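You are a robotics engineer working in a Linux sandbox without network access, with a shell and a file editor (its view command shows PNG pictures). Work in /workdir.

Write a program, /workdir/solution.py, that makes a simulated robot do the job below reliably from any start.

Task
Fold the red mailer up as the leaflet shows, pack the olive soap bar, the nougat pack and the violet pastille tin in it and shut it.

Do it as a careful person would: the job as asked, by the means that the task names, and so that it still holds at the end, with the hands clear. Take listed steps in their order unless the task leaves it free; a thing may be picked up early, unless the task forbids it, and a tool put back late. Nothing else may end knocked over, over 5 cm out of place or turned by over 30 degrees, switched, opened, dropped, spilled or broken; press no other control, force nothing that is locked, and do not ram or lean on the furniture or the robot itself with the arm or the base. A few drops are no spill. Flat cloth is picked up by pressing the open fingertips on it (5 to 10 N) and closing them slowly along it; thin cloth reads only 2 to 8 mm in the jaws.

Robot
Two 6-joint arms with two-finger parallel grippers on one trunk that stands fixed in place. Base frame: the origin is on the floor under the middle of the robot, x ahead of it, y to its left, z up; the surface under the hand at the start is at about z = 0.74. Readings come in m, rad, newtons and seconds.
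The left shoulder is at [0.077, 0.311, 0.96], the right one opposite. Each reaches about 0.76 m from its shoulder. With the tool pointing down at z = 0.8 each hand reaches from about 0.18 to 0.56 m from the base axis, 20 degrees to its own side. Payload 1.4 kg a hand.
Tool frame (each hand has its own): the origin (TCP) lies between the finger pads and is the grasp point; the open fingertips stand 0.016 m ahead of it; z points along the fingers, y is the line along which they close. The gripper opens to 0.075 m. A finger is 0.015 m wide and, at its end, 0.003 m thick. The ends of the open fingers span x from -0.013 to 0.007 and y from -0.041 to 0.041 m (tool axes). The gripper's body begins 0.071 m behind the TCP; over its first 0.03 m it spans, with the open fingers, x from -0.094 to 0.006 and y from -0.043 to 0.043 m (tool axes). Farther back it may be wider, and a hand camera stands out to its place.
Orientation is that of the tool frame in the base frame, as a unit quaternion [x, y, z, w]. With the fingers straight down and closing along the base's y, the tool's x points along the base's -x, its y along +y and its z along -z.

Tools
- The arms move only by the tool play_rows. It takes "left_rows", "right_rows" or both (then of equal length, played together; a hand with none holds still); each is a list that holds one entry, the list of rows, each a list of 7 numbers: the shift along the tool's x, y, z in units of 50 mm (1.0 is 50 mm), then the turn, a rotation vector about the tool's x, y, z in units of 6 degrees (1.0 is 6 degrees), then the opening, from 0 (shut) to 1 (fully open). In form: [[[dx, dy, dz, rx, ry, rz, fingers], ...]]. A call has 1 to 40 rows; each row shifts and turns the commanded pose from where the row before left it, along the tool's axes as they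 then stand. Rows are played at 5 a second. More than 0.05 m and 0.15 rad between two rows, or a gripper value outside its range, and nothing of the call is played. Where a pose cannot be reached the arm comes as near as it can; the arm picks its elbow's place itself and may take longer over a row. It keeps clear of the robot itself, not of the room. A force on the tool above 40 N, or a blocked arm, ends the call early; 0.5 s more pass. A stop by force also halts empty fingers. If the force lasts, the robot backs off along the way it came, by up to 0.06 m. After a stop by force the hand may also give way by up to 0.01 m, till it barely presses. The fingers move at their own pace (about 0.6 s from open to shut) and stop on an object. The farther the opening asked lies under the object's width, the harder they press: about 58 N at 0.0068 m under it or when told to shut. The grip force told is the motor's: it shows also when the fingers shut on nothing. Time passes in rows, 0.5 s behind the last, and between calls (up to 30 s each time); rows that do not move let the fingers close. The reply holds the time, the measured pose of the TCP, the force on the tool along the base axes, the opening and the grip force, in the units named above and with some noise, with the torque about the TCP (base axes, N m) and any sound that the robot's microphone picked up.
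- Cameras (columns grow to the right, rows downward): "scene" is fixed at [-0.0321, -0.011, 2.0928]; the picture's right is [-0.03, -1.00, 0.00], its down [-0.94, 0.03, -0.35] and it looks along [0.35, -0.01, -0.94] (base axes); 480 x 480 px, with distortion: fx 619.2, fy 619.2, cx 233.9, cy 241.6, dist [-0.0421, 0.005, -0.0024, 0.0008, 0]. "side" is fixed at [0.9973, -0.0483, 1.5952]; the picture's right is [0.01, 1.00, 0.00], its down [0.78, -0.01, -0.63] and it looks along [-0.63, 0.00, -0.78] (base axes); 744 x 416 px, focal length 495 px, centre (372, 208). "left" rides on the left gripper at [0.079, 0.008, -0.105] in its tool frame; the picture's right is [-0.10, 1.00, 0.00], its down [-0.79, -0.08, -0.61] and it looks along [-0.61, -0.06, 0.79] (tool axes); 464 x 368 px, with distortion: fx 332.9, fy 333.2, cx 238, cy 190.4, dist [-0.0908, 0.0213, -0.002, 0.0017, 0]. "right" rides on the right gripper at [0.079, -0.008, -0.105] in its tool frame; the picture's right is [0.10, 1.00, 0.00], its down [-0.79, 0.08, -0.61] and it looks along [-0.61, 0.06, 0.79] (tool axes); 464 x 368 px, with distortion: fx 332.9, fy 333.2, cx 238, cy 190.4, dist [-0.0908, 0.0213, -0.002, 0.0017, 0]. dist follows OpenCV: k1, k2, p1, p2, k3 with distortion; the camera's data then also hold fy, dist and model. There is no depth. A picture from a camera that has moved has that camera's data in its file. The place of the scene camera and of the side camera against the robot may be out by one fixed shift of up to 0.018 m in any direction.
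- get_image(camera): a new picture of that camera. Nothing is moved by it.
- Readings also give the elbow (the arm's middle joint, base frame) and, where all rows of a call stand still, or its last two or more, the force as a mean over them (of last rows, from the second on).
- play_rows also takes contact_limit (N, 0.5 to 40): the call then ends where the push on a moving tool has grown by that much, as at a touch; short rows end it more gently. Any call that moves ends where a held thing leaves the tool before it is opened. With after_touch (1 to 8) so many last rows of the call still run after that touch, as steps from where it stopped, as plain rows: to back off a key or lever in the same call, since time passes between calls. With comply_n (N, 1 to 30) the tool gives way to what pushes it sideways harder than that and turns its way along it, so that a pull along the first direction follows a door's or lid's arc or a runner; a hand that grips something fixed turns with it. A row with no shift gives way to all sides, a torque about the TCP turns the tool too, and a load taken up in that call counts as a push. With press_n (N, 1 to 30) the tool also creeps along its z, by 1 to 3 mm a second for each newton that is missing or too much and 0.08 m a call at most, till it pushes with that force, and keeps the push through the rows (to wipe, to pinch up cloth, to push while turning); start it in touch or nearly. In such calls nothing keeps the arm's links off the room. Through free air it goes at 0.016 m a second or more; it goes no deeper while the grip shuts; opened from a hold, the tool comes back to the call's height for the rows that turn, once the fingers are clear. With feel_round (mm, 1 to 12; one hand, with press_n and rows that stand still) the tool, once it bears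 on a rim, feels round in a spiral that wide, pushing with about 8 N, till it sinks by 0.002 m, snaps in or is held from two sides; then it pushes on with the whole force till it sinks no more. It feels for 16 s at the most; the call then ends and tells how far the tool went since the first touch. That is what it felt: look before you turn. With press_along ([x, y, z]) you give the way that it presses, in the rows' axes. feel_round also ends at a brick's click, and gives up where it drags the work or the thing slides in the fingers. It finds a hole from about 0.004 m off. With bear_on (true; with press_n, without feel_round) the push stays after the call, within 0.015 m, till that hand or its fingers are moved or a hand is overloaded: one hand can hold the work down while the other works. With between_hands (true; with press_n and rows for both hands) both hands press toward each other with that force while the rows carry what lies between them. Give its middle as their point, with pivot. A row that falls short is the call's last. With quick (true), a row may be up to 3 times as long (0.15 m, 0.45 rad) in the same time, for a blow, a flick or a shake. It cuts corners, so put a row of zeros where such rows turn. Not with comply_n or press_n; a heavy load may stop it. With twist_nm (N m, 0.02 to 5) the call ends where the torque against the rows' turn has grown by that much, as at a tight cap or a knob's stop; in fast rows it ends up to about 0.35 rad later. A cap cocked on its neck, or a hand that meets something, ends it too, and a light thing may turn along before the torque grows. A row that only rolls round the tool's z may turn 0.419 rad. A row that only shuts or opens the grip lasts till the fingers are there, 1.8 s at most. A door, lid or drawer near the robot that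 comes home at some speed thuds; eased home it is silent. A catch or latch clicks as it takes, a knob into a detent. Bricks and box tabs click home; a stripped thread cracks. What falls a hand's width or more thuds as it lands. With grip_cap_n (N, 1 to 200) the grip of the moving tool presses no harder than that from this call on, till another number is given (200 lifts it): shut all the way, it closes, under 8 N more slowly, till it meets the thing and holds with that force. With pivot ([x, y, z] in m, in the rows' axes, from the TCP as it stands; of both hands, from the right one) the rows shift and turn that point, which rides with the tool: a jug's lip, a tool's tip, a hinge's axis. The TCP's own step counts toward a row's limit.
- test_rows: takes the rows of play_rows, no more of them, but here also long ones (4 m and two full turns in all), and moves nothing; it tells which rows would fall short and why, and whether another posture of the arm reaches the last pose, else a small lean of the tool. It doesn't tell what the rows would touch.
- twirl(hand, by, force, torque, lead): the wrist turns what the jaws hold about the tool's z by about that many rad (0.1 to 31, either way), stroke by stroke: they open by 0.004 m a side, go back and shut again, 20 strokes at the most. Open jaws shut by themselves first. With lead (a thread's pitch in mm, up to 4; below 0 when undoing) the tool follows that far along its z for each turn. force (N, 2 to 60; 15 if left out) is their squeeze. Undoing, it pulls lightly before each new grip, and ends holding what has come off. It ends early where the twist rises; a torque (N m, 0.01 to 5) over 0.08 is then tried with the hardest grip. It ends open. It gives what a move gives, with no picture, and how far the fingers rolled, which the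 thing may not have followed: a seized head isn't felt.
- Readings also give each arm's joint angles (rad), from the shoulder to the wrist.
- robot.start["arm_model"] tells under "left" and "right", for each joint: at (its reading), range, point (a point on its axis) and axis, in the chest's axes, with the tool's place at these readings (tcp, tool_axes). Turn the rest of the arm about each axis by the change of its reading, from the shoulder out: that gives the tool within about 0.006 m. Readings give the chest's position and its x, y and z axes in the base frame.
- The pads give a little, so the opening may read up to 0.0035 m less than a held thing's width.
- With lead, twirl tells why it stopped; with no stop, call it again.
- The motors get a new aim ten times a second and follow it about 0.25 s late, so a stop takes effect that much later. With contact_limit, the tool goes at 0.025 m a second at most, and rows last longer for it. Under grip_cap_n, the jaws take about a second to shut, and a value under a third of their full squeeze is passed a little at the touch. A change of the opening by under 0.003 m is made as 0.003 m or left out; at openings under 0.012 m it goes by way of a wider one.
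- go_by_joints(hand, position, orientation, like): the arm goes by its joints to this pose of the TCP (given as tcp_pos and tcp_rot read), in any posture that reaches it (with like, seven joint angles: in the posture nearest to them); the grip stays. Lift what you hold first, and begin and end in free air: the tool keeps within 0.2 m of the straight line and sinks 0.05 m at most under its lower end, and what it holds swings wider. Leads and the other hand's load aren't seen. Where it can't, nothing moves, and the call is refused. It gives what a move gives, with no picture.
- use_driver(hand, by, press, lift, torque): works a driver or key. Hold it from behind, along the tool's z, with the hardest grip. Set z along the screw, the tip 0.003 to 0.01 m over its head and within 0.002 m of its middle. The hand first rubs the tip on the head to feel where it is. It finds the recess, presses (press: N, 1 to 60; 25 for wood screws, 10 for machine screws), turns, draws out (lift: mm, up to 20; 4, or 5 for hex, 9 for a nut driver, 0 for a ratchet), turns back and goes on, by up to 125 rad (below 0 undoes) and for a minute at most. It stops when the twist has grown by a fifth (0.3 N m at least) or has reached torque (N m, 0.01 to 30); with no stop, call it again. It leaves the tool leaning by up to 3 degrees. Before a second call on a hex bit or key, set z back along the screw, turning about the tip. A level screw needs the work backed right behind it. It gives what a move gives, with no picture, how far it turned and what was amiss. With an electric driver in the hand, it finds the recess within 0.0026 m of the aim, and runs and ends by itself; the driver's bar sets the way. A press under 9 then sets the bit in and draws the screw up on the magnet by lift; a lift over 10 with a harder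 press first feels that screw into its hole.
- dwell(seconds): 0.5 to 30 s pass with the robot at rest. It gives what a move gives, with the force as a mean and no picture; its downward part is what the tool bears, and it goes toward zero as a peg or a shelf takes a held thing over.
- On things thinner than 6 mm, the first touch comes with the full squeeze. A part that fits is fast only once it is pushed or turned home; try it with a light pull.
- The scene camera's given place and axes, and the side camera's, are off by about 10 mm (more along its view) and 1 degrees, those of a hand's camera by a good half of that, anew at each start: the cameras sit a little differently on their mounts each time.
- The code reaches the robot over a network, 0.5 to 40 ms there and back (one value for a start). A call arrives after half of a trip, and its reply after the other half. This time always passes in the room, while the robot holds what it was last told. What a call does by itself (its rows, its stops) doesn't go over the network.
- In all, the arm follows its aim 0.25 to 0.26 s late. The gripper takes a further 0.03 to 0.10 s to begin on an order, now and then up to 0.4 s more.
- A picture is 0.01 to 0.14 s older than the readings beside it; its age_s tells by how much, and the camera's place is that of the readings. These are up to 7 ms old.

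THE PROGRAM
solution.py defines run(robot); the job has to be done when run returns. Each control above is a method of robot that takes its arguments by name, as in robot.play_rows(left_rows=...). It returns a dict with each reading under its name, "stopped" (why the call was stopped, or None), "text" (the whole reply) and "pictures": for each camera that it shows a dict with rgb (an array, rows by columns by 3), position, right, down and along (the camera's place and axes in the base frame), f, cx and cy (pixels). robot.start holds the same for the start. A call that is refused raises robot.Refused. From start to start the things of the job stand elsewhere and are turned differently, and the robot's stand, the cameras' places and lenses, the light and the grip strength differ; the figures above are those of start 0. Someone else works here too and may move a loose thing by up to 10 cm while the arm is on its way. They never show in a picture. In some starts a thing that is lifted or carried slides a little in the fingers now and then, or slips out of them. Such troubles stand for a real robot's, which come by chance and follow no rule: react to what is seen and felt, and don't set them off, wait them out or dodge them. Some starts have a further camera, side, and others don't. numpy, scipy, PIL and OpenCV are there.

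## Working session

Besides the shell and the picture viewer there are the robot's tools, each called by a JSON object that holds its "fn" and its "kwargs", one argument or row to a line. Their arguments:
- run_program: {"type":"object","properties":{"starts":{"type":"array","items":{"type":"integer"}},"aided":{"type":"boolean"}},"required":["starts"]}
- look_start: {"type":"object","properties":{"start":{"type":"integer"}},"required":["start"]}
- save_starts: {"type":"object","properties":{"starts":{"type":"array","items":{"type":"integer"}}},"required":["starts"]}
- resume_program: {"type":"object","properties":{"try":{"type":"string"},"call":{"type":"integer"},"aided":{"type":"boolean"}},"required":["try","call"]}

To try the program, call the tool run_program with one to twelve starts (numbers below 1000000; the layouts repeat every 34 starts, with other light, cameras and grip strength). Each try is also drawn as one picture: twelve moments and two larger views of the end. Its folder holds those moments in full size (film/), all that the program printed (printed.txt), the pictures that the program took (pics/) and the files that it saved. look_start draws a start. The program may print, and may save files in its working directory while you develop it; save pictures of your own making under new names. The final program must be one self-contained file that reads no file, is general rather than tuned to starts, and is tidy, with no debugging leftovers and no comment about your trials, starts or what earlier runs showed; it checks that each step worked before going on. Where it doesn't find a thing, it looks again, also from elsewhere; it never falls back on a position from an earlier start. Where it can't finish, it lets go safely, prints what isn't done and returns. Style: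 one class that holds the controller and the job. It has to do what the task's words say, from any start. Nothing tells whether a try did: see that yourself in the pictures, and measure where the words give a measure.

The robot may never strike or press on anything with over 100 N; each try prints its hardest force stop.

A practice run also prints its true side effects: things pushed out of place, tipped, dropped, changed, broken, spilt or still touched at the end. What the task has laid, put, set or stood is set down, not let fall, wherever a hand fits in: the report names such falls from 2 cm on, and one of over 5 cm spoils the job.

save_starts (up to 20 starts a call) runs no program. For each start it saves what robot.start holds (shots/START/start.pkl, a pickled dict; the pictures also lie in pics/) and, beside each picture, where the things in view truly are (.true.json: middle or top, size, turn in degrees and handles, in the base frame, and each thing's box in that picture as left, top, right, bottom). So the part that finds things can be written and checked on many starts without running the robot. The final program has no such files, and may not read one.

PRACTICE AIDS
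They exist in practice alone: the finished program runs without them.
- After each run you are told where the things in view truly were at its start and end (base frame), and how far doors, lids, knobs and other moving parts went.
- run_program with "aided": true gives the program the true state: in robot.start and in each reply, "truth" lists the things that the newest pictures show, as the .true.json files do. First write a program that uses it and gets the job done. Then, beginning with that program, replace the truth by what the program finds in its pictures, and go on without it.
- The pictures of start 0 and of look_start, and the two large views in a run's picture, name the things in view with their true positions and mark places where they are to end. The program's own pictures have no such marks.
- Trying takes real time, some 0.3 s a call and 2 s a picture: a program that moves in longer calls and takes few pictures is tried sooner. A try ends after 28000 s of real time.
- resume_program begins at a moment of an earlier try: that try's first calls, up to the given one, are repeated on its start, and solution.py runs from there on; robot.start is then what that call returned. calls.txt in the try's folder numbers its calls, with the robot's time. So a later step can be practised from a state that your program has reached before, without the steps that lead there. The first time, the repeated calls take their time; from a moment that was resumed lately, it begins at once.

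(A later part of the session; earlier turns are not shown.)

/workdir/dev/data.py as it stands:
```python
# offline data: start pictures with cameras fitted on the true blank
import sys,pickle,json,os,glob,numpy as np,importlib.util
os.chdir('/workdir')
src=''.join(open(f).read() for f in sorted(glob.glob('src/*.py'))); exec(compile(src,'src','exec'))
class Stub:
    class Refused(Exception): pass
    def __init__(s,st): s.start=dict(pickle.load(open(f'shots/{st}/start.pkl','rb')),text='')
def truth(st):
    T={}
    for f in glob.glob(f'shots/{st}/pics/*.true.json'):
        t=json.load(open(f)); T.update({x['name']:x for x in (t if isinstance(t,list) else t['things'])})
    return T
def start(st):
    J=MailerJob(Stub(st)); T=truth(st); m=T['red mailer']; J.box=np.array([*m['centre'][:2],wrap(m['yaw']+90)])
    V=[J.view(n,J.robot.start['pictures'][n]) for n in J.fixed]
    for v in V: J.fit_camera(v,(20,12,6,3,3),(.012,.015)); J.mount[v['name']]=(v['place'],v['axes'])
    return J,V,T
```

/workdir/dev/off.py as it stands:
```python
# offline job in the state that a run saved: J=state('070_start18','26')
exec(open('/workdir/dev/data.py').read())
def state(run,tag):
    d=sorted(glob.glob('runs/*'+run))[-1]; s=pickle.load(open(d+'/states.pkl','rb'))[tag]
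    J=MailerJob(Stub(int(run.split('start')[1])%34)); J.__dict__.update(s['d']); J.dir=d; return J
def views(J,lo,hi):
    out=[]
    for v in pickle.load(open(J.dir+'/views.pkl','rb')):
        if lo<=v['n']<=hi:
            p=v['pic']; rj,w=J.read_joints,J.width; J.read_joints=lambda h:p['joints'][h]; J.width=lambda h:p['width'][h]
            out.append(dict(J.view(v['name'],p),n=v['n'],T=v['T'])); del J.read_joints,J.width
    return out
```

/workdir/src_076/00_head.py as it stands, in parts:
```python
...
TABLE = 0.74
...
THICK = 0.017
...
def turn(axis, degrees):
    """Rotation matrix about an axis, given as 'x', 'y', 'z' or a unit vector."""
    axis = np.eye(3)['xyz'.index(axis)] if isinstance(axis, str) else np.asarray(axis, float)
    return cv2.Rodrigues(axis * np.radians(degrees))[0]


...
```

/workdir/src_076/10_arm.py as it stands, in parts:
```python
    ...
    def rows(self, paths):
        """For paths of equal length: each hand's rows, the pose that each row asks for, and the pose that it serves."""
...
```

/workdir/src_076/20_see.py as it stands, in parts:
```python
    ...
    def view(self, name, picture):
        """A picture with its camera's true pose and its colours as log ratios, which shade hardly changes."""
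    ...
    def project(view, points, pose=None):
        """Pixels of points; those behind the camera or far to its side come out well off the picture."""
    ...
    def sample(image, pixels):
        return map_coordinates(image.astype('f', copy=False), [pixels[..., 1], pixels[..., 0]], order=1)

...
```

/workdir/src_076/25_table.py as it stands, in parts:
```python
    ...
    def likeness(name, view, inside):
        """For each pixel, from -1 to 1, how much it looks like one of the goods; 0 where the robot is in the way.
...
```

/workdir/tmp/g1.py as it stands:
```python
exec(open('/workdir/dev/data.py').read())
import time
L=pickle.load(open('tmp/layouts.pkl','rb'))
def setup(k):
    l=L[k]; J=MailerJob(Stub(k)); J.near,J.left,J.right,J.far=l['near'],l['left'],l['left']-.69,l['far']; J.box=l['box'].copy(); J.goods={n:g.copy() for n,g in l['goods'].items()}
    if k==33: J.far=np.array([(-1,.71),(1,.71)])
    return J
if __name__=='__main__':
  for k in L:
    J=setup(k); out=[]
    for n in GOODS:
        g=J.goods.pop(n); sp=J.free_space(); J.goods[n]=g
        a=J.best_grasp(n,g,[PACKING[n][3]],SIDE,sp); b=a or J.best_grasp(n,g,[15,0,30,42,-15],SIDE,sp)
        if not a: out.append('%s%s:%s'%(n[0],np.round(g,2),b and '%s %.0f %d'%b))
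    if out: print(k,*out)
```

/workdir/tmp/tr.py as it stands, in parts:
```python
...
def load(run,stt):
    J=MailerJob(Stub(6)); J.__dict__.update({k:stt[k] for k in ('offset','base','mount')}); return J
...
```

```bash
cd /workdir && dev/lg 076 15 | grep -E '^#(170|224|259)' ; dev/tr 076_start15 328 344 l; dev/tx 076_start15 337 342 | cut -c1-400
```

```text
#170 11 locking right wall | = B(417 -4 -0) back=77/90 | = B(414 30 -10) d(-6 -10 -2) front=82 back=76/90 | = B(414 32 -10) e(0 3 0) back=76/90 RO=49 | see nudged M [0 -3 2] -0 t0 front=89 back=86 | ~ STOP [('right', "row 1: the arm can't take that pose from this posture; short by .0 m and .07 rad")] | ~ SOUND click, click | = B(413 35 -9) RBE=90 RO=90 RT=80/90 RI=100/90 | = B(414 35 -9) RO=?/90 RT=?/90 RI=?/90
#224 12 locking left wall | = B(413 35 -9) RT=93 RI=86/90 | = B(419 -28 6) d(-1 12 2) | = B(419 -28 6) LO=49 | ~ STOP stopped in row 2 (left hand): the held thing left the tool; the commanded pose is now the measured one [] | ~ SOUND click, click | ~ STOP [('left', "row 1: the arm can't take that pose from this posture; short by .0 m and .175 rad")] | ~ STOP stopped in row 3 (left hand): the force on the tool passed its limit at 40 N (the readings are from after the []
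#259 !! While locking the left wall: stopped in row 3 (left hand): the force on the tool passed its limit at 40 N (the readings are from after the stop); the commanded pose is no | = B(420 -30 7) 
#330 l at [179 270 64] err [4 3 5] F [-3 -1 -0] cmdF [0 0 0] w 74.9
#332 l at [203 264 39] err [4 3 3] F [-9 1 1] cmdF [0 0 0] w 74.9
#333 l at [199 263 36] err [0 2 1] F [8 -1 -1] cmdF [0 0 0] w 74.9
#334 l at [197 260 33] err [-2 -1 -2] F [1 1 0] cmdF [0 0 0] w 74.9
#335 l at [198 260 33] err [-2 -1 -3] F [-1 0 -0] cmdF [0 0 0] w 74.9
#336 l at [197 260 34] err [-2 -1 -2] F [-0 0 -1] cmdF [0 0 0] w 74.9
#337 l at [201 261 38] err [2 0 3] F [9 -1 -2] cmdF [0 0 0] w 74.9
#338 l at [212 259 14] err [1 0 6] F [-2 0 1] cmdF [0 0 0] w 74.9
#339 l at [212 259 13] err [2 -0 6] F [-2 0 -1] cmdF [0 0 0] w 48.3
#340 l at [209 258 46] err [-2 -1 -2] F [0 2 -3] cmdF [0 0 0] w 48.3
#343 l at [88 5 361] err [107 35 259] F [5 -3 3] cmdF [0 0 0] w 22.8
#337
clock: 730.4
left_tcp_pos: [0.588, 0.2305, 0.8074]
left_tcp_rot: [0.118, 0.958, -0.049, 0.257]
left_ft_force: [8.9, -1.2, -1.9]
left_torque: [0.07, 0.07, -0.02]
left_grip_width: 0.0749
left_grip_force: 0.2
left_joint angles: [0.108, 0.848, 0.0, 1.356, 0.414, 1.47, -0.11]
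left_elbow: [0.277, 0.276, 1.1341]
right_tcp_pos: [0.2592, -0.4391, 0.9893]
right_tcp_rot: [0.008, 1.0, -0.002, 0.012]
right_ft_force: [-0.7, -0.3, -1.7]
right_torque: [-0.05, 0.01, -0.03]
right_grip_width: 0.0749
right_grip_force: 0.0
right_joint angles: [-0.527, 0.01, 0.0, 1.773, 1.335, 1.562, -0.51]
right_elbow: [0.08, -0.311, 1.224]
left joints allow a turn about the tool's z of: [1.92, -2.094]
chest position: [0.0001, 0.0, 0.9602]
chest axes: [[1.0, 0.0, 0.0], [0.0, 1.0, 0.0], [0.0, 0.0, 1.0]]
stops so far: 1, the hardest at 40 N
#338
clock: 731.5
left_tcp_pos: [0.5988, 0.2277, 0.7837]
left_tcp_rot: [0.119, 0.957, -0.049, 0.261]
left_ft_force: [-2.1, 0.6, 1.4]
left_torque: [0.01, 0.03, -0.01]
left_grip_width: 0.0749
left_grip_force: 0.0
left_joint angles: [0.112, 0.927, 0.0, 1.314, 0.372, 1.471, -0.108]
left_elbow: [0.29, 0.274, 1.1181]
right_tcp_pos: [0.2592, -0.4391, 0.9894]
right_tcp_rot: [0.008, 1.0, -0.002, 0.012]
right_ft_force: [0.2, 0.1, -0.5]
right_torque: [-0.04, 0.03, -0.04]
right_grip_width: 0.0749
right_grip_force: 0.1
right_joint angles: [-0.527, 0.01, 0.0, 1.773, 1.335, 1.562, -0.51]
right_elbow: [0.08, -0.311, 1.224]
left joints allow a turn about the tool's z of: [1.92, -2.094]
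chest position: [0.0001, 0.0, 0.9602]
chest axes: [[1.0, 0.0, 0.0], [0.0, 1.0, 0.0], [0.0, 0.0, 1.0]]
stops so far: 1, the hardest at 40 N
#339
clock: 734.3
left_tcp_pos: [0.5996, 0.2272, 0.7837]
left_tcp_rot: [0.12, 0.957, -0.049, 0.26]
left_ft_force: [-2.3, 0.4, -0.8]
left_mean force: [-2.76, 0.4, 0.39]
left_torque: [-0.02, -0.02, 0.0]
left_grip_width: 0.0483
left_grip_force: 7.9
left_joint angles: [0.112, 0.932, 0.0, 1.306, 0.377, 1.47, -0.11]
left_elbow: [0.2902, 0.2739, 1.1169]
right_tcp_pos: [0.2592, -0.4391, 0.9894]
right_tcp_rot: [0.008, 1.0, -0.002, 0.012]
right_ft_force: [-0.4, -0.4, 0.2]
right_mean force: [0.03, 0.3, -0.3]
right_torque: [-0.02, 0.01, -0.02]
right_grip_width: 0.0749
right_grip_force: 0.0
right_joint angles: [-0.527, 0.01, 0.0, 1.773, 1.335, 1.562, -0.51]
right_elbow: [0.08, -0.311, 1.224]
left joints allow a turn about the tool's z of: [1.92, -2.094]
chest position: [0.0001, 0.0, 0.9602]
chest axes: [[1.0, 0.0, 0.0], [0.0, 1.0, 0.0], [0.0, 0.0, 1.0]]
stops so far: 1, the hardest at 40 N
#340
clock: 735.4
left_tcp_pos: [0.5965, 0.2266, 0.8154]
left_tcp_rot: [0.121, 0.959, -0.049, 0.252]
left_ft_force: [0.5, 1.7, -2.9]
left_torque: [-0.03, -0.05, -0.01]
left_grip_width: 0.0483
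left_grip_force: 8.9
left_joint angles: [0.113, 0.88, 0.0, 1.262, 0.489, 1.47, -0.11]
left_elbow: [0.2821, 0.2751, 1.1281]
right_tcp_pos: [0.2592, -0.4391, 0.9894]
right_tcp_rot: [0.008, 1.0, -0.002, 0.012]
right_ft_force: [-0.1, 0.4, -0.5]
right_torque: [-0.05, 0.0, 0.0]
right_grip_width: 0.0749
right_grip_force: 0.1
right_joint angles: [-0.527, 0.01, 0.0, 1.773, 1.335, 1.562, -0.51]
right_elbow: [0.08, -0.311, 1.224]
left joints allow a turn about the tool's z of: [1.92, -2.094]
chest position: [0.0001, 0.0, 0.9602]
chest axes: [[1.0, 0.0, 0.0], [0.0, 1.0, 0.0], [0.0, 0.0, 1.0]]
stops so far: 1, the hardest at 40 N
#341
taken
#342
taken
```

```bash
cd /workdir && cat dev/harness.py | head -150; cat dev/show.py dev/tr
```

```text
# ======================= dev harness =======================
import pickle, time, os, traceback, builtins
def f3(a): return '['+' '.join('%.4g'%(round(float(x),4)) for x in np.ravel(a))+']'
ABBR={'front wall':'front','back wall':'back','tuck flap':'flap','lid':'lid','olive soap bar':'soap bar','violet pastille tin':'pastille tin'}
for _s in SIDE:
    for _a,_b in (('front ear','front ear'),('back ear','back ear'),('outer wall','outer'),('wall top','top'),('inner wall','inner'),('lid wing','wing')): ABBR[_s+' '+_a]=_s+' '+_b
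SHORT={n:(''.join(w[0] for w in n.split()).upper() if ' ' in n else n) for n in PANELS}
class Abort(Exception): pass
class Counting:
    def __init__(s,robot,job,n0): s.r=robot; s.n=n0; s.start=robot.start; s.job=job
    def __getattr__(s,k):
        f=getattr(s.r,k)
        if k=='Refused': return f
        def g(**kw):
            s.n+=1; return f(**kw)
        return g
class Dev(MailerJob):
    until=None; max_mishaps=3; spy=()
    def __init__(self,robot,state=None):
        global print
        self.logf=open('log.txt','w'); self.T={}; self.age={}; self.states={}; self.views=[]; self.fits=[]; self.shown={}; self.nstep=0; self.mishaps=0
        super().__init__(Counting(robot,self,0))
        if state: self.__dict__.update(state['d']); self.robot.n=state['n']; self.mishaps=0; self.nstep-=1
        self.take(robot.start); print=lambda *a:(builtins.print(*a),self.log('!!',*[str(x)[:170] for x in a]))
    def log(self,*a):
        self.logf.write('#%d '%self.robot.n+' '.join(f3(x) if isinstance(x,(np.ndarray,list)) else '%.4g'%x if isinstance(x,float) else str(x) for x in a)+'\n'); self.logf.flush()
    def take(self,r):
        open('texts.txt','a').write('#%d %s\n%s\n'%(self.robot.n,[k for k in r if not k.startswith(('left','right'))],r.get('text','')[:1500]))
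        super().take(r)
        if r.get('pictures'):
            for t in r.get('truth') or []:
                n=t['name'].replace('red mailer ',''); n=ABBR.get(n,n); self.T[n]=t; self.age[n]=self.robot.n
        if r.get('heard'): self.log('~ SOUND',r['heard'])
        if r.get('stopped') or 'out of reach' in r.get('text',''): self.log('~ STOP',(r.get('stopped') or '')[:110],re.findall(r'(\w+) hand out of reach.*?\((row.*?)\)',r['text']).__str__())
        if 'left_tcp_pos' in r and hasattr(self,'goal'):
            for h in SIDE:
                open('trace.txt','a').write('#%d %s at %s err %s F %s cmdF %s w %.1f\n'%(self.robot.n,h[0],f3(np.round(self.local(self.pose(h)[0])*1000)),f3(np.round(turn('z',-self.box[2])@(self.pose(h)[0]-self._goal(h)[0])*1000)),f3(np.round(turn('z',-self.box[2])@self.force(h))),f3(np.round(turn('z',-self.box[2])@self._goal(h)[3])),self.width(h)*1000)) if self.pose(h)[0][2]<.96 or abs(self.pose(h)[0][1])<.4 else 0
        return r
    def _goal(self,h): return getattr(self,'_ends',{}).get(h,self.goal[h])
    def play(self,paths,*a,**k):
        self._ends={h:(*p[-1],FREE)[:4] for h,p in paths.items()}
        try: super().play(paths,*a,**k)
        finally: self._ends={}
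    def command(self,hand,tip,axes,force):
        j,m=self.motor_joints(hand,tip,axes)
        if m<0 and self.robot.n!=getattr(self,'_un',0): self._un=self.robot.n; self.log('~ UNREACH',hand,tip,m,j)
        return super().command(hand,tip,axes,force)
    def look(self,name):
        v=super().look(name); v['n']=self.robot.n
        self.views.append(dict(n=self.robot.n,name=name,pic={k:v[k] for k in v if k not in('light','red_green','red','ground','colour','hidden')},T=dict(self.T),age=dict(self.age))); return v
    def true_box(self):
        m=self.T['red mailer']; return np.array([*m['centre'][:2],wrap(m['yaw']+90)])
    def fit_mailer(self,views,doubtful,*a,**k):
        before=(self.box.copy(),dict(self.fold)); r=super().fit_mailer(views,doubtful,*a,**k); n0=min(v['n'] for v in views)
        self.fits.append(dict(views=[v['n'] for v in views],doubtful=doubtful,before=before,after=(self.box.copy(),dict(self.fold)),T=dict(self.T),age=dict(self.age)))
        out=[]
        if 'red mailer' in self.T:
            e=self.box-self.true_box(); d=self.box-before[0]; m=self.T['red mailer']
            out.append('e(%.0f %.0f %.0f)'%(e[0]*1e3,e[1]*1e3,wrap(e[2]))*int(max(abs(e[0]+.002),abs(e[1]))>.0025 or abs(wrap(e[2]))>1.5)+' tilt%g'%m['tilt']*int(m['tilt']>1))
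            for k in PANELS:
                t=self.T.get(k,{}).get('now'); fresh=self.age.get(k,0)>=n0
                if t is None or k=='floor': continue
                if fresh and (abs(t-self.shown.get(k,0))>3.5 or abs(t-self.fold[k])>9): out.append('%s=%.0f'%(SHORT[k],t)+('/%.0f'%self.fold[k])*int(abs(t-self.fold[k])>3.5)); self.shown[k]=t
                elif not fresh and k in doubtful and len(doubtful)<6: out.append('%s=?/%.0f'%(SHORT[k],self.fold[k]))
        else: d=self.box-before[0]; out+=['%s/%.0f'%(SHORT[k],self.fold[k]) for k in doubtful if abs(self.fold[k])>5]
        self.log('= B(%.0f %.0f %.0f)'%(self.box[0]*1e3,self.box[1]*1e3,wrap(self.box[2])),'d(%.0f %.0f %.0f)'%(d[0]*1e3,d[1]*1e3,wrap(d[2]))*int(max(abs(d[:2]))>.005 or abs(wrap(d[2]))>3),*filter(None,out)); return r
    def spot(self,name,views,*a,**k):
        p=super().spot(name,views,*a,**k); t=self.T.get(name)
        if p is None: self.log('o',name[:4],'unseen',''.join(v['name'][0] for v in views))
        elif t:
            e=(p[:2]-t['centre'][:2])*1e3; ey=wrap(p[2]-t['yaw']-90,180)*('tin' not in name); inbox=np.abs(self.local(np.array(t['centre']))[:2]).max()<.09
            if max(abs(e))>(9 if len(views)>1 else 4) or abs(ey)>8 or inbox: self.log('o',name[:4],''.join(v['name'][0] for v in views),'e(%.0f %.0f %.0f)'%(*e,ey),*(['in',np.round(self.local(np.array(t['centre']))*1e3),'%.0f'%wrap(t['yaw']+90-self.box[2],180),'t%g'%t['tilt']]*int(inbox)))
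        return p
    def mark(self,tag):
        self.states[tag]=pickle.loads(pickle.dumps(dict(n=self.robot.n,d={k:v for k,v in self.__dict__.items() if k not in('robot','logf','states','views','fits','reading','rim','until','max_mishaps','spy')})))
        pickle.dump(self.states,open('states.pkl','wb'))
    def next_step(self):
        s=super().next_step(); self.nstep+=1; self.mark(str(self.nstep)); self.save()
        what=s and (s[1] and (self.make_room(s[1]) or s) or s)[0]; self.log('>',self.nstep,(what or 'END').replace('the ',''))
        if self.until and what and re.search(self.until,what): raise Abort('until')
        return s
    def recover(self):
        self.mishaps+=1
        for c in self.fixed: self.look(c)
        if self.mishaps>self.max_mishaps: raise Abort('mishaps')
        super().recover()
    def save(self): pickle.dump(self.views,open('views.pkl','wb')); pickle.dump(self.fits,open('fits.pkl','wb'))
    def local(self,p): return turn('z',-self.box[2])@(p-self.at(0,0,0))
    def st(self,tag,h):
        p,R=self.pose(h); self.log(tag,h[0],'at',np.round(self.local(p)*1000,1),'err',np.round(turn('z',-self.box[2])@(p-self.goal[h][0])*1000,1),'F',np.round(turn('z',-self.box[2])@self.force(h),0),'w',self.width(h)*1000)
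    def see(self,tag='',*cams):
        n=self.robot.n
        for c in cams or ('side',): self.look(c)
        m=self.T.get('red mailer')
        if m: self.log('  see',tag,'M',np.round(self.local(np.array(m['centre']))*1e3),'%.0f'%wrap(m['yaw']+90-self.box[2]),'t%g'%m['tilt'],*['%s=%.0f'%(SHORT[k],t['now']) for k,t in self.T.items() if k in SHORT and self.age[k]>n and abs(t['now']-self.shown.get(k,0))>2 and self.shown.update({k:t['now']}) is None])
def run(robot):
    J=Dev(robot,STATE); t0=time.time()
    try: experiment(J)
    except Abort as e: J.log('ABORT',e)
    except Exception: J.log(traceback.format_exc()[-700:])
    J.log('clock',J.reading.get('clock'),'real %.0f cpu %.0f'%(time.time()-t0,time.process_time())); J.save()
# show.py RUN_startN:call[,call..] ... : views of the fits that ended at these calls, with fitted (yellow) and true (cyan) outlines
exec(open('/workdir/dev/off.py').read())
import sys
def true_state(f,J):
    m=f['T']['red mailer']; box=np.array([m['centre'][0]-.002,m['centre'][1],wrap(m['yaw']+90)]); fold=dict(f['after'][1])
    for k in fold:
        if k in f['T'] and k!='floor': fold[k]=f['T'][k]['now']
    return box,fold
def draw(J,v,states,size=260,half=.17):
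    c=J.project(v,np.r_[states[0][0][:2],TABLE+.06]); h=half*v['f']/np.linalg.norm(np.r_[states[0][0][:2],TABLE+.06]-v['place']); k=size/2/h
    if v['name'] in SIDE: c=np.array([232,184]); h=232; k=size/2/h
    M=np.array([[k,0,size/2-k*c[0]],[0,k,size/2-k*c[1]]]); im=cv2.warpAffine(v['rgb'][...,::-1].copy(),M,(size,size),flags=cv2.INTER_CUBIC)
    for (box,fold),col in zip(states,((0,255,255),(255,255,0))):
        for n,(R,o) in J.frames(box,fold).items():
            if col[0] and np.abs(J.frames(*states[0])[n][0]-R).max()<.15: continue
            p=J.project(v,PANELS[n][3]@R.T+o)@M[:,:2].T+M[:,2]; cv2.polylines(im,[np.round(p*8).astype('i')],True,col,1,cv2.LINE_AA,3)
    cv2.putText(im,'%d %s'%(v['n'],v['name']),(3,12),0,.4,(255,255,255),1); return im
def last_state(run):
    d=sorted(glob.glob('runs/*'+run))[-1]; return state(run,list(pickle.load(open(d+'/states.pkl','rb')))[-1])
if __name__=='__main__':
    tiles=[]
    for arg in sys.argv[1:]:
        run,calls=arg.split(':'); J=last_state(run); F=pickle.load(open(J.dir+'/fits.pkl','rb'))
        for c in calls.split(','):
            f=min(F,key=lambda f:abs(max(f['views'])-int(c)))
            tiles+=[draw(J,v,[f['after']]+([true_state(f,J)] if 'red mailer' in f['T'] else [])) for v in views(J,min(f['views']),max(f['views'])) if v['n'] in f['views']]
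    while len(tiles)>4 and len(tiles)%4: tiles.append(np.zeros_like(tiles[0]))
    cv2.imwrite('/workdir/tmp/m.png',np.vstack([np.hstack(tiles[i:i+4]) for i in range(0,len(tiles),4)]))
#!/bin/bash
# tr RUN_startN from to [hand letter]
awk -v a=$2 -v b=$3 -v h=$4 '{n=substr($1,2)+0} n>=a&&n<=b&&(h==""||$2==h)' /workdir/runs/*$1/trace.txt
```

```bash
cd /workdir && dev/tx 076_start15 343 345 | cut -c1-500 | grep -vE 'right_|chest|elbow'; ls runs/076_start15/pics | tail -50 | tr '\n' ' '; sed -n '338,346p' runs/076_start15/calls.txt | cut -c1-200
```

```text
#343
clock: 740.3
left_tcp_pos: [0.4399, -0.0169, 1.1431]
left_tcp_rot: [0.199, 0.851, -0.23, 0.427]
left_ft_force: [4.3, -3.2, 3.0]
left_torque: [0.03, 0.0, -0.04]
left_grip_width: 0.0228
left_grip_force: 0.1
left_joint angles: [0.656, 0.222, 0.0, 1.229, 0.679, 1.513, 0.229]
left joints allow a turn about the tool's z of: [2.269, -1.745]
heard: thud
stops so far: 1, the hardest at 40 N
stopped in row 13 (left hand): the held thing left the tool; the commanded pose is now the measured one
#344
taken
#345
taken
401_scene.json 401_scene.png 402_side.json 402_side.png 404_left.json 404_left.png 406_left.json 406_left.png 408_left.json 408_left.png 411_right.json 411_right.png 413_right.json 413_right.png 415_right.json 415_right.png 416_scene.json 416_scene.png 417_side.json 417_side.png 422_scene.json 422_scene.png 423_side.json 423_side.png 425_left.json 425_left.png 427_scene.json 427_scene.png 428_side.json 428_side.png 429_scene.json 429_scene.png 430_side.json 430_side.png 432_left.json 432_left.png 434_left.json 434_left.png 436_left.json 436_left.png 439_right.json 439_right.png 441_right.json 441_right.png 443_right.json 443_right.png 444_scene.json 444_scene.png 445_side.json 445_side.png 338 731.5 s play_rows
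339 734.3 s play_rows
340 735.4 s play_rows
341 735.4 s get_image
342 735.5 s get_image
343 740.3 s play_rows
344 740.3 s get_image
345 740.4 s get_image
346 744.6 s play_rows
```

```bash
cd /workdir && dev/lg 076 13,33 | cut -c1-420
```

```text
== 076_start13
#30 2 finding soap bar | o soap unseen ss | o soap l e(-4 3 0)
#39 5 moving soap bar aside
#63 6 moving pastille tin aside
#86 7 turning blank | = B(482 34 156) | = B(482 34 155) | = B(502 131 -127) d(87 58 -55)
#101 8 turning blank | = B(501 130 -127) | = B(501 131 -127) | = B(412 71 -67) 
#115 9 raising front wall | = B(412 72 -66) | = B(410 58 -76) d(-0 -12 -1) front=?/84 back=?/41
#138 10 raising back wall | = B(409 58 -76) front=85 back=43 LFE=-8/-0 RFE=-8/-0 | = B(408 47 -30) d(-2 7 -0) e(-2 4 -0) | = B(407 44 -30) | = B(406 44 -31) back=?/87
#165 11 folding left ears | = B(406 44 -31) back=86 LBE=-10/-1 | = B(415 13 -0) d(5 3 -0) front=89 back=80 LBE=-10/-0 RBE=-10/-0 | = B(414 15 -0) e(-4 3 -0) back=69 LFE=94 LBE=89
#194 12 folding right ears | = B(414 14 0) RBE=-10/-0 | = B(414 32 3) d(4 -8 -1) RBE=-10/-0 | = B(412 31 3) e(-5 -0 0) RFE=91 RBE=88
#222 13 locking right wall | = B(414 32 3) | = B(437 24 -12) front=83 | = B(438 24 -12) RO=49/52 | see nudged M [3 -0 2] -0 t0 back=87 front=90 | ~ STOP stopped in row 2 (right hand): the held thing left the tool; the commanded pose is now the measured one [] | ~ SOUND click, click | = B(440 23 -11) RO=90 RT=87 RI=92 | = B(440 26 -12) e(-4 3 0) RO=?/90 RT=?/90 RI=?/90
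#275 14 moving nougat pack aside | o noug unseen ss | o noug unseen l | o noug unseen l | o noug unseen ss | o noug unseen l | o noug unseen l
#310 15 locking left wall | = B(440 25 -12) RT=92 RI=87 | = B(429 -15 13) | = B(429 -15 13) LO=49 | ~ STOP stopped in row 2 (left hand): the held thing left the tool; the commanded pose is now the measured one [] | ~ SOUND click, click | = B(429 -15 12) e(-4 3 0) LFE=90 LO=90 LT=86/90 LI=94/90 | = B(430 -20 12) e(-3 -3 -1) LO=?/90 LT=92 LI=?/90
#365 16 packing soap bar | = B(429 -15 13) LI=87 | = B(390 15 -4) d(10 -5 0) e(-4 -3 0) | = B(384 21 -9) d(-6 6 -5) e(-10 3 -5) | = B(390 15 -4) d(6 -6 5) e(-4 -3 0) | o soap ssl e(-2 2 0) in [9 50 11] -5 t0
#398 17 packing nougat pack | o noug ss e(-30 641 11) | o noug unseen l
#402 !! While packing the nougat pack: the nougat pack is no longer where it was | = B(389 14 -3) e(-5 -4 1)
#410 18 packing nougat pack | = B(389 16 -3) e(-5 -2 1) | o noug unseen ssl | o noug ss e(-31 638 16) | o noug unseen l
#419 !! While packing the nougat pack: the nougat pack is no longer where it was | = B(389 14 -3) e(-5 -4 1)
#427 19 packing nougat pack | = B(390 16 -4) | o noug unseen ssl | o noug ss e(-31 638 16) | o noug unseen l
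#436 !! While packing the nougat pack: the nougat pack is no longer where it was | = B(389 15 -3) e(-5 -3 1)
#444 20 packing nougat pack | = B(389 14 -3) e(-5 -4 1) | o noug unseen ssl | o noug ss e(-31 639 13) | o noug unseen l
#453 !! While packing the nougat pack: the nougat pack is no longer where it was | ABORT mishaps | clock 871.5 real 1230 cpu 71
== 076_start33
#32 3 finding nougat pack | o noug unseen ss | o noug unseen l | o noug unseen l | o noug unseen l | o noug unseen r | o noug unseen r | o noug r e(145 625 19)
#50 5 moving pastille tin aside
#73 6 turning blank | = B(490 -77 100) | ~ UNREACH right [.5851 .0677 .7819] -.002677 [.5595 1.3 .5473 .8158 1.59 1.586]
#79 !! While turning the blank: the right hand does not get to its place | = B(485 -81 100) d(-5 -4 -0)
#91 8 finding nougat pack | o noug ss e(-31 -62 21)
#95 10 moving soap bar aside
#99 !! While moving the soap bar aside: the soap bar is no longer where it was | = B(485 -81 100) 
#108 12 finding nougat pack | o noug ss e(-31 -62 21)
#112 14 turning blank | = B(485 -81 100) | = B(485 -81 100) | = B(397 53 -50) d(-23 -17 16)
#128 15 turning blank | = B(397 53 -50) | = B(397 53 -50) | = B(419 69 -66) 
#146 16 raising front wall | = B(419 69 -66) | = B(414 59 -75) d(4 -11 0) front=?/81 back=?/41
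#169 17 raising back wall | = B(413 59 -75) front=85 back=41 LFE=-9/2 RFE=-9/-1 | = B(410 46 -29) d(0 6 1) LFE=-9/2 | = B(410 45 -29) front=81 LFE=-9/2 | = B(409 46 -30) back=?/86 LFE=-9/2
#195 18 folding left ears | = B(409 46 -29) back=86 LFE=-9/2 LBE=-9/1 | = B(413 17 0) d(3 7 0) front=89 back=81 LFE=-9/1 LBE=-9/0 RBE=-9/-1 | = B(412 16 0) back=71 LFE=89/93 LBE=85/91
#222 19 moving soap bar aside
#240 20 folding right ears | = B(412 16 0) | = B(411 24 -0) d(1 -6 -0) | = B(411 24 -0) RFE=90 RBE=92
#267 21 locking right wall | = B(411 24 -0) | = B(423 46 -9) d(-7 -4 -1) front=83 | = B(424 47 -8) RO=49 | see nudged M [3 0 2] -0 t0 front=90 back=87 | ~ STOP stopped in row 2 (right hand): the held thing left the tool; the commanded pose is now the measured one [] | ~ SOUND click, click | = B(428 50 -8) RO=90 RT=84/90 RI=96/90 | = B(427 50 -8) RO=?/90 RT=?/90 RI=?/90
#320 22 locking left wall | = B(428 51 -8) RT=93 RI=86/90 | = B(435 -54 13) d(-5 6 1) | = B(435 -55 13) LO=49 | ~ STOP stopped in row 2 (left hand): the held thing left the tool; the commanded pose is now the measured one [] | ~ SOUND click, click | = B(433 -56 13) LBE=90 LO=90 LT=86/90 LI=94/90 | = B(433 -56 13) LO=?/90 LT=?/90 LI=?/90
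#368 23 packing soap bar | = B(433 -56 12) LT=94 LI=86/90 | = B(407 8 0) 
#400 24 packing soap bar | = B(408 8 0) | = B(408 8 0) | o soap ssl e(-2 -1 1) in [6 48 11] 1 t0
#425 25 packing nougat pack | o noug ss e(-200 -69 33) | o noug ss e(-201 -69 33)
#429 !! While packing the nougat pack: the nougat pack is out of reach | = B(408 8 1) 
#435 26 packing nougat pack | o noug ss e(-201 -69 33) | o noug ss e(-201 -69 33)
#439 !! While packing the nougat pack: the nougat pack is out of reach | ABORT mishaps | clock 830.6 real 1233 cpu 74
```

```bash
cd /workdir && cat dev/off.py; cat tmp/g3.py | head -60; python3 - <<'E'
exec(open('/workdir/dev/off.py').read())
t=[]
for run,lo,hi in (('076_start13',398,400),('076_start33',32,34),('076_start33',425,427)):
    d=sorted(glob.glob('runs/*'+run))[-1]; J=state(run,list(pickle.load(open(d+'/states.pkl','rb')))[-1])
    V=views(J,lo,hi+1)[:2]
    print([(v['n'],v['name']) for v in V], J.near,J.left,J.right)
    t.append(np.hstack([cv2.resize(v['rgb'][...,::-1],(int(v['rgb'].shape[1]*480/v['rgb'].shape[0]),480)) for v in V]))
cv2.imwrite('tmp/m.png',np.vstack(t))
E
```

```text
# offline job in the state that a run saved: J=state('070_start18','26')
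exec(open('/workdir/dev/data.py').read())
def state(run,tag):
    d=sorted(glob.glob('runs/*'+run))[-1]; s=pickle.load(open(d+'/states.pkl','rb'))[tag]
    J=MailerJob(Stub(int(run.split('start')[1])%34)); J.__dict__.update(s['d']); J.dir=d; return J
def views(J,lo,hi):
    out=[]
    for v in pickle.load(open(J.dir+'/views.pkl','rb')):
        if lo<=v['n']<=hi:
            p=v['pic']; rj,w=J.read_joints,J.width; J.read_joints=lambda h:p['joints'][h]; J.width=lambda h:p['width'][h]
            out.append(dict(J.view(v['name'],p),n=v['n'],T=v['T'])); del J.read_joints,J.width
    return out
__name__='x'
exec(open('/workdir/tmp/g1.py').read())
SS=pickle.load(open('tmp/stations.pkl','rb'))
order=list(STATIONS)
import sys
for k in list(L)[int(sys.argv[1])::2]:
    J=setup(k); J.stations=SS[k]; out=['(%.0f %.0f %.0f)'%(J.box[0]*1e3,J.box[1]*1e3,J.box[2])]
    now=('blank','overbend','back'); later=order[:order.index('packing')]; t0=time.time()
    for leg in range(6):
        if J.blank_is_placed(): break
        for rep in range(2):
          for n in GOODS:
            g=J.goods[n]
            if J.clear_of_work(J.outline(n,g),now).min()<.002:
                sp=J.surroundings(n); G=[b for p in (15,30,42,0) for b in [J.best_grasp(n,g,[p],SIDE,sp)] if b]
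                try: gr,J.goods[n]=J.free_place(n,G or [('left' if g[1]>0 else 'right',0,15)],sp,now,later); out.append(n[0])
                except Hindered: out.append(n[0]+'NONE')
        way=np.array(J.way_of_blank()); lasts,grip=J.nook_grip(way)
        if lasts<3: out.append('FAIL%d'%lasts); break
        out.append('%d[%s]'%(lasts,' '.join('%d%s/%.0f'%(g[0][0],'+-'[g[0][1]<0],np.degrees(np.arccos(-g[1][2,2]))) for g in grip.values()))); J.box=way[lasts-1]
    print(k,*out,'%.0fs'%(time.time()-t0),flush=True)
[(398, 'side'), (399, 'scene')] 0.22800000000000015 0.348000000000001 -0.33599999999999963
[(32, 'side'), (33, 'scene')] 0.22800000000000015 0.352000000000001 -0.33999999999999964
[(425, 'side'), (426, 'scene')] 0.22800000000000015 0.352000000000001 -0.33999999999999964
```

View /workdir/tmp/m.png

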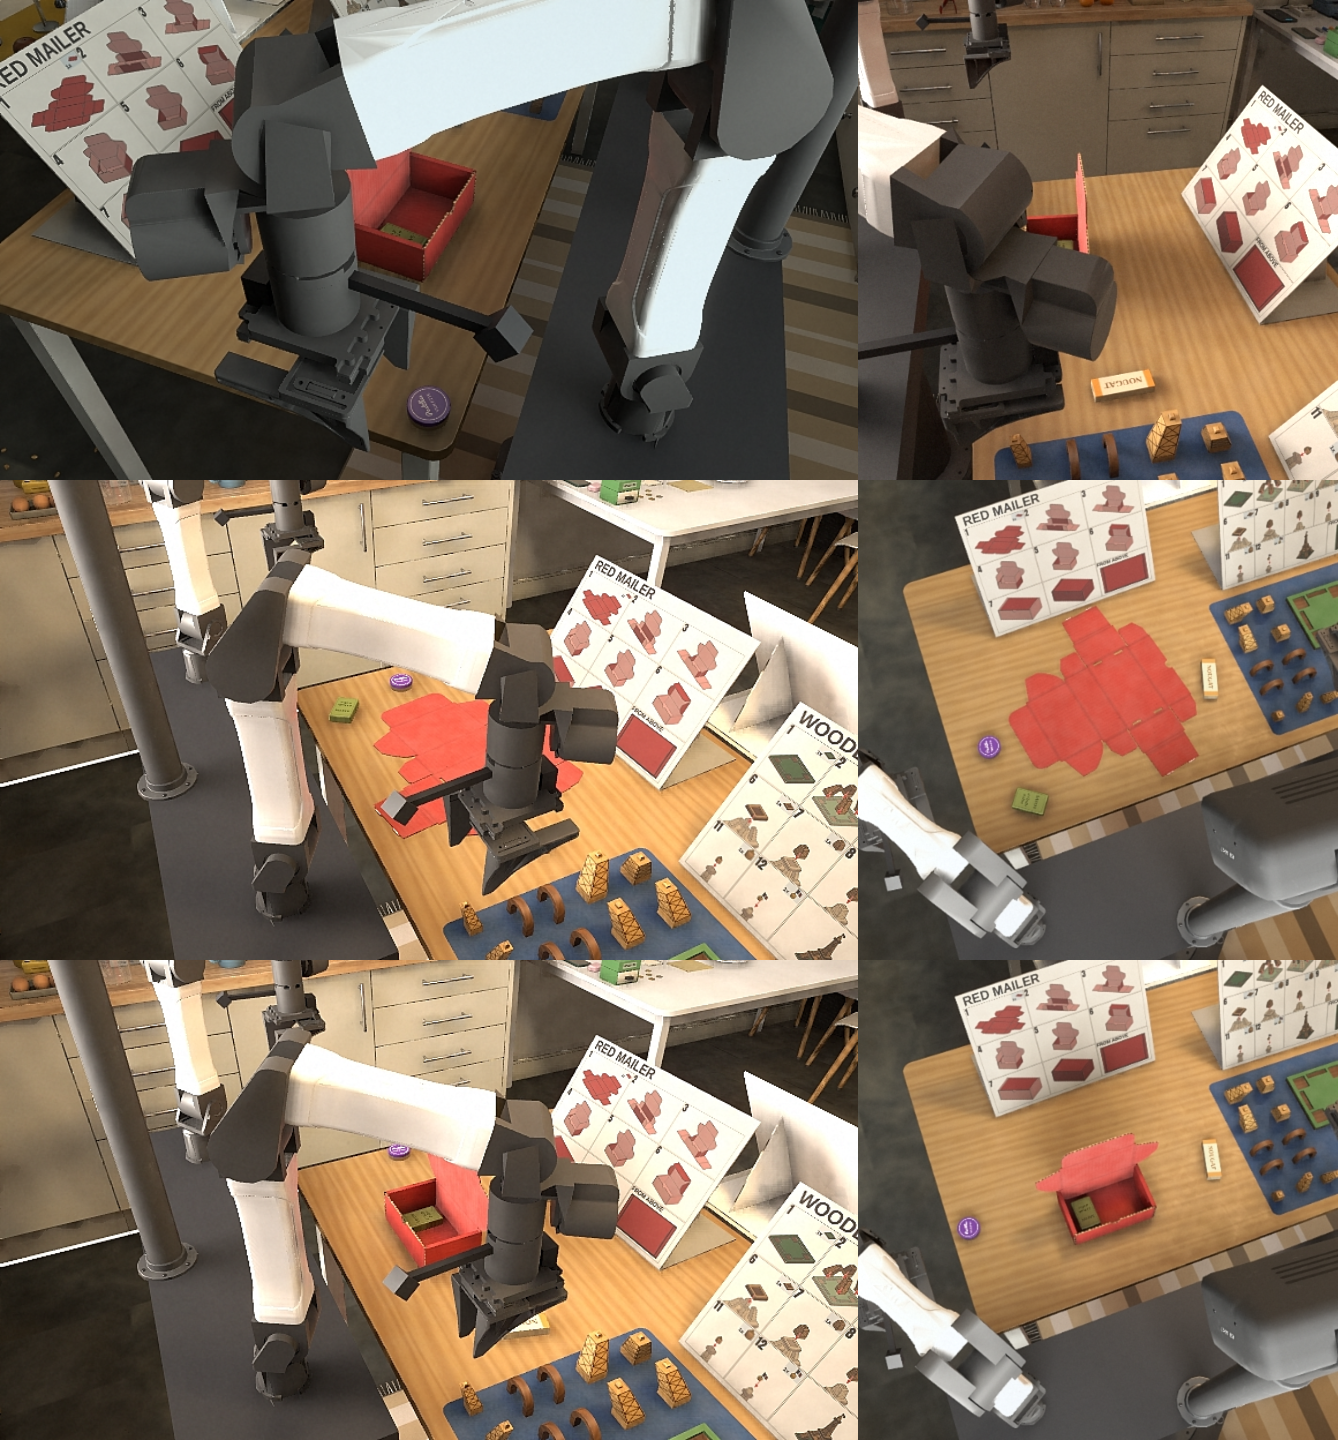

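```bash
cd /workdir && cat dev/data.py; ls shots | wc -l; ls runs | grep -E '^07' | tr '\n' ' '; du -sh runs; df -h . | tail -1
```

```text
# offline data: start pictures with cameras fitted on the true blank
import sys,pickle,json,os,glob,numpy as np,importlib.util
os.chdir('/workdir')
src=''.join(open(f).read() for f in sorted(glob.glob('src/*.py'))); exec(compile(src,'src','exec'))
class Stub:
    class Refused(Exception): pass
    def __init__(s,st): s.start=dict(pickle.load(open(f'shots/{st}/start.pkl','rb')),text='')
def truth(st):
    T={}
    for f in glob.glob(f'shots/{st}/pics/*.true.json'):
        t=json.load(open(f)); T.update({x['name']:x for x in (t if isinstance(t,list) else t['things'])})
    return T
def start(st):
    J=MailerJob(Stub(st)); T=truth(st); m=T['red mailer']; J.box=np.array([*m['centre'][:2],wrap(m['yaw']+90)])
    V=[J.view(n,J.robot.start['pictures'][n]) for n in J.fixed]
    for v in V: J.fit_camera(v,(20,12,6,3,3),(.012,.015)); J.mount[v['name']]=(v['place'],v['axes'])
    return J,V,T
34
070_start15 070_start18 070_start2 070_start6 071_start15 072_start15 073_start6 074_start14 074_start15 074_start18 074_start2 074_start28 074_start4 074_start6 074_start8 075_start13 075_start14 075_start15 075_start20 075_start3 075_start33 075_start4 075_start9 076_start13 076_start14 076_start15 076_start20 076_start3 076_start33 076_start4 076_start9 5.5G	runs
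/dev/vda        252G  7.2G   74G   9% /
```

```bash
cd /workdir && cat > tmp/n1.py <<'E'
exec(open('/workdir/dev/off.py').read())
tiles=[];rows=[]
for st in range(34):
    J,V,T=start(st); V=[J.view(n,J.robot.start['pictures'][n]) for n in J.fixed]
    t=T.get('nougat pack')
    if not t: continue
    pose=np.r_[t['centre'][:2],t['yaw']+90]
    for v in V:
        R=turn('z',pose[2]); u,w=np.meshgrid(np.arange(-.07,.07,.001),np.arange(-.03,.03,.001))
        P=np.stack([u,w,0*u],-1)@R.T+[*pose[:2],TABLE+THICK]; px=J.project(v,P)
        if J.sample(v['hidden'],px).mean()>.3 or px.min()<0 or (px[...,0]>v['red'].shape[1]).any() or (px[...,1]>v['red'].shape[0]).any(): continue
        im=np.dstack([J.sample(v['rgb'][...,c],px) for c in (2,1,0)]).astype('u1'); lk=J.sample(J.likeness('nougat pack',v,False),px)
        col=np.dstack([J.sample(v['colour'][...,c],px) for c in range(3)])
        mid=np.median(col[(abs(u)<.03)&(abs(w)<.011)],axis=0); wd=np.median(col[(abs(w)>.026)],axis=0)
        rows.append('%d %s mid %s wood %s like %.2f W %s'%(st,v['name'][:2],np.round(mid,2),np.round(wd,2),lk[(abs(u)<.045)&(abs(w)<.015)].mean(),np.round(J.wood[v['name']],2)))
        cv2.putText(im,'%d%s'%(st,v['name'][1]),(0,10),0,.35,(0,0,0),1)
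        tiles.append(np.vstack([im,np.dstack([(lk*127+128).astype('u1')]*3)]))
print('\n'.join(rows))
while len(tiles)%9: tiles.append(tiles[0]*0)
cv2.imwrite('tmp/m.png',np.vstack([np.hstack(tiles[i:i+9]) for i in range(0,len(tiles),9)]))
E
python3 tmp/n1.py | awk '{ if ($0 ~ /like (-|0\.[0-3])/) print }'
```

```text
0 si mid [-0.23 -0.23  0.44] wood [-0.   -0.01  0.02] like 0.10 W [0.24 0.34 5.09]
6 sc mid [-0.24 -0.21  0.49] wood [ 0.   -0.02 -0.03] like 0.19 W [0.28 0.42 5.01]
7 si mid [-0.18 -0.2   0.4 ] wood [-0.02 -0.05 -0.49] like 0.37 W [0.26 0.38 4.98]
19 si mid [-0.22 -0.23  0.58] wood [0.   0.02 0.08] like 0.25 W [0.23 0.4  4.92]
```

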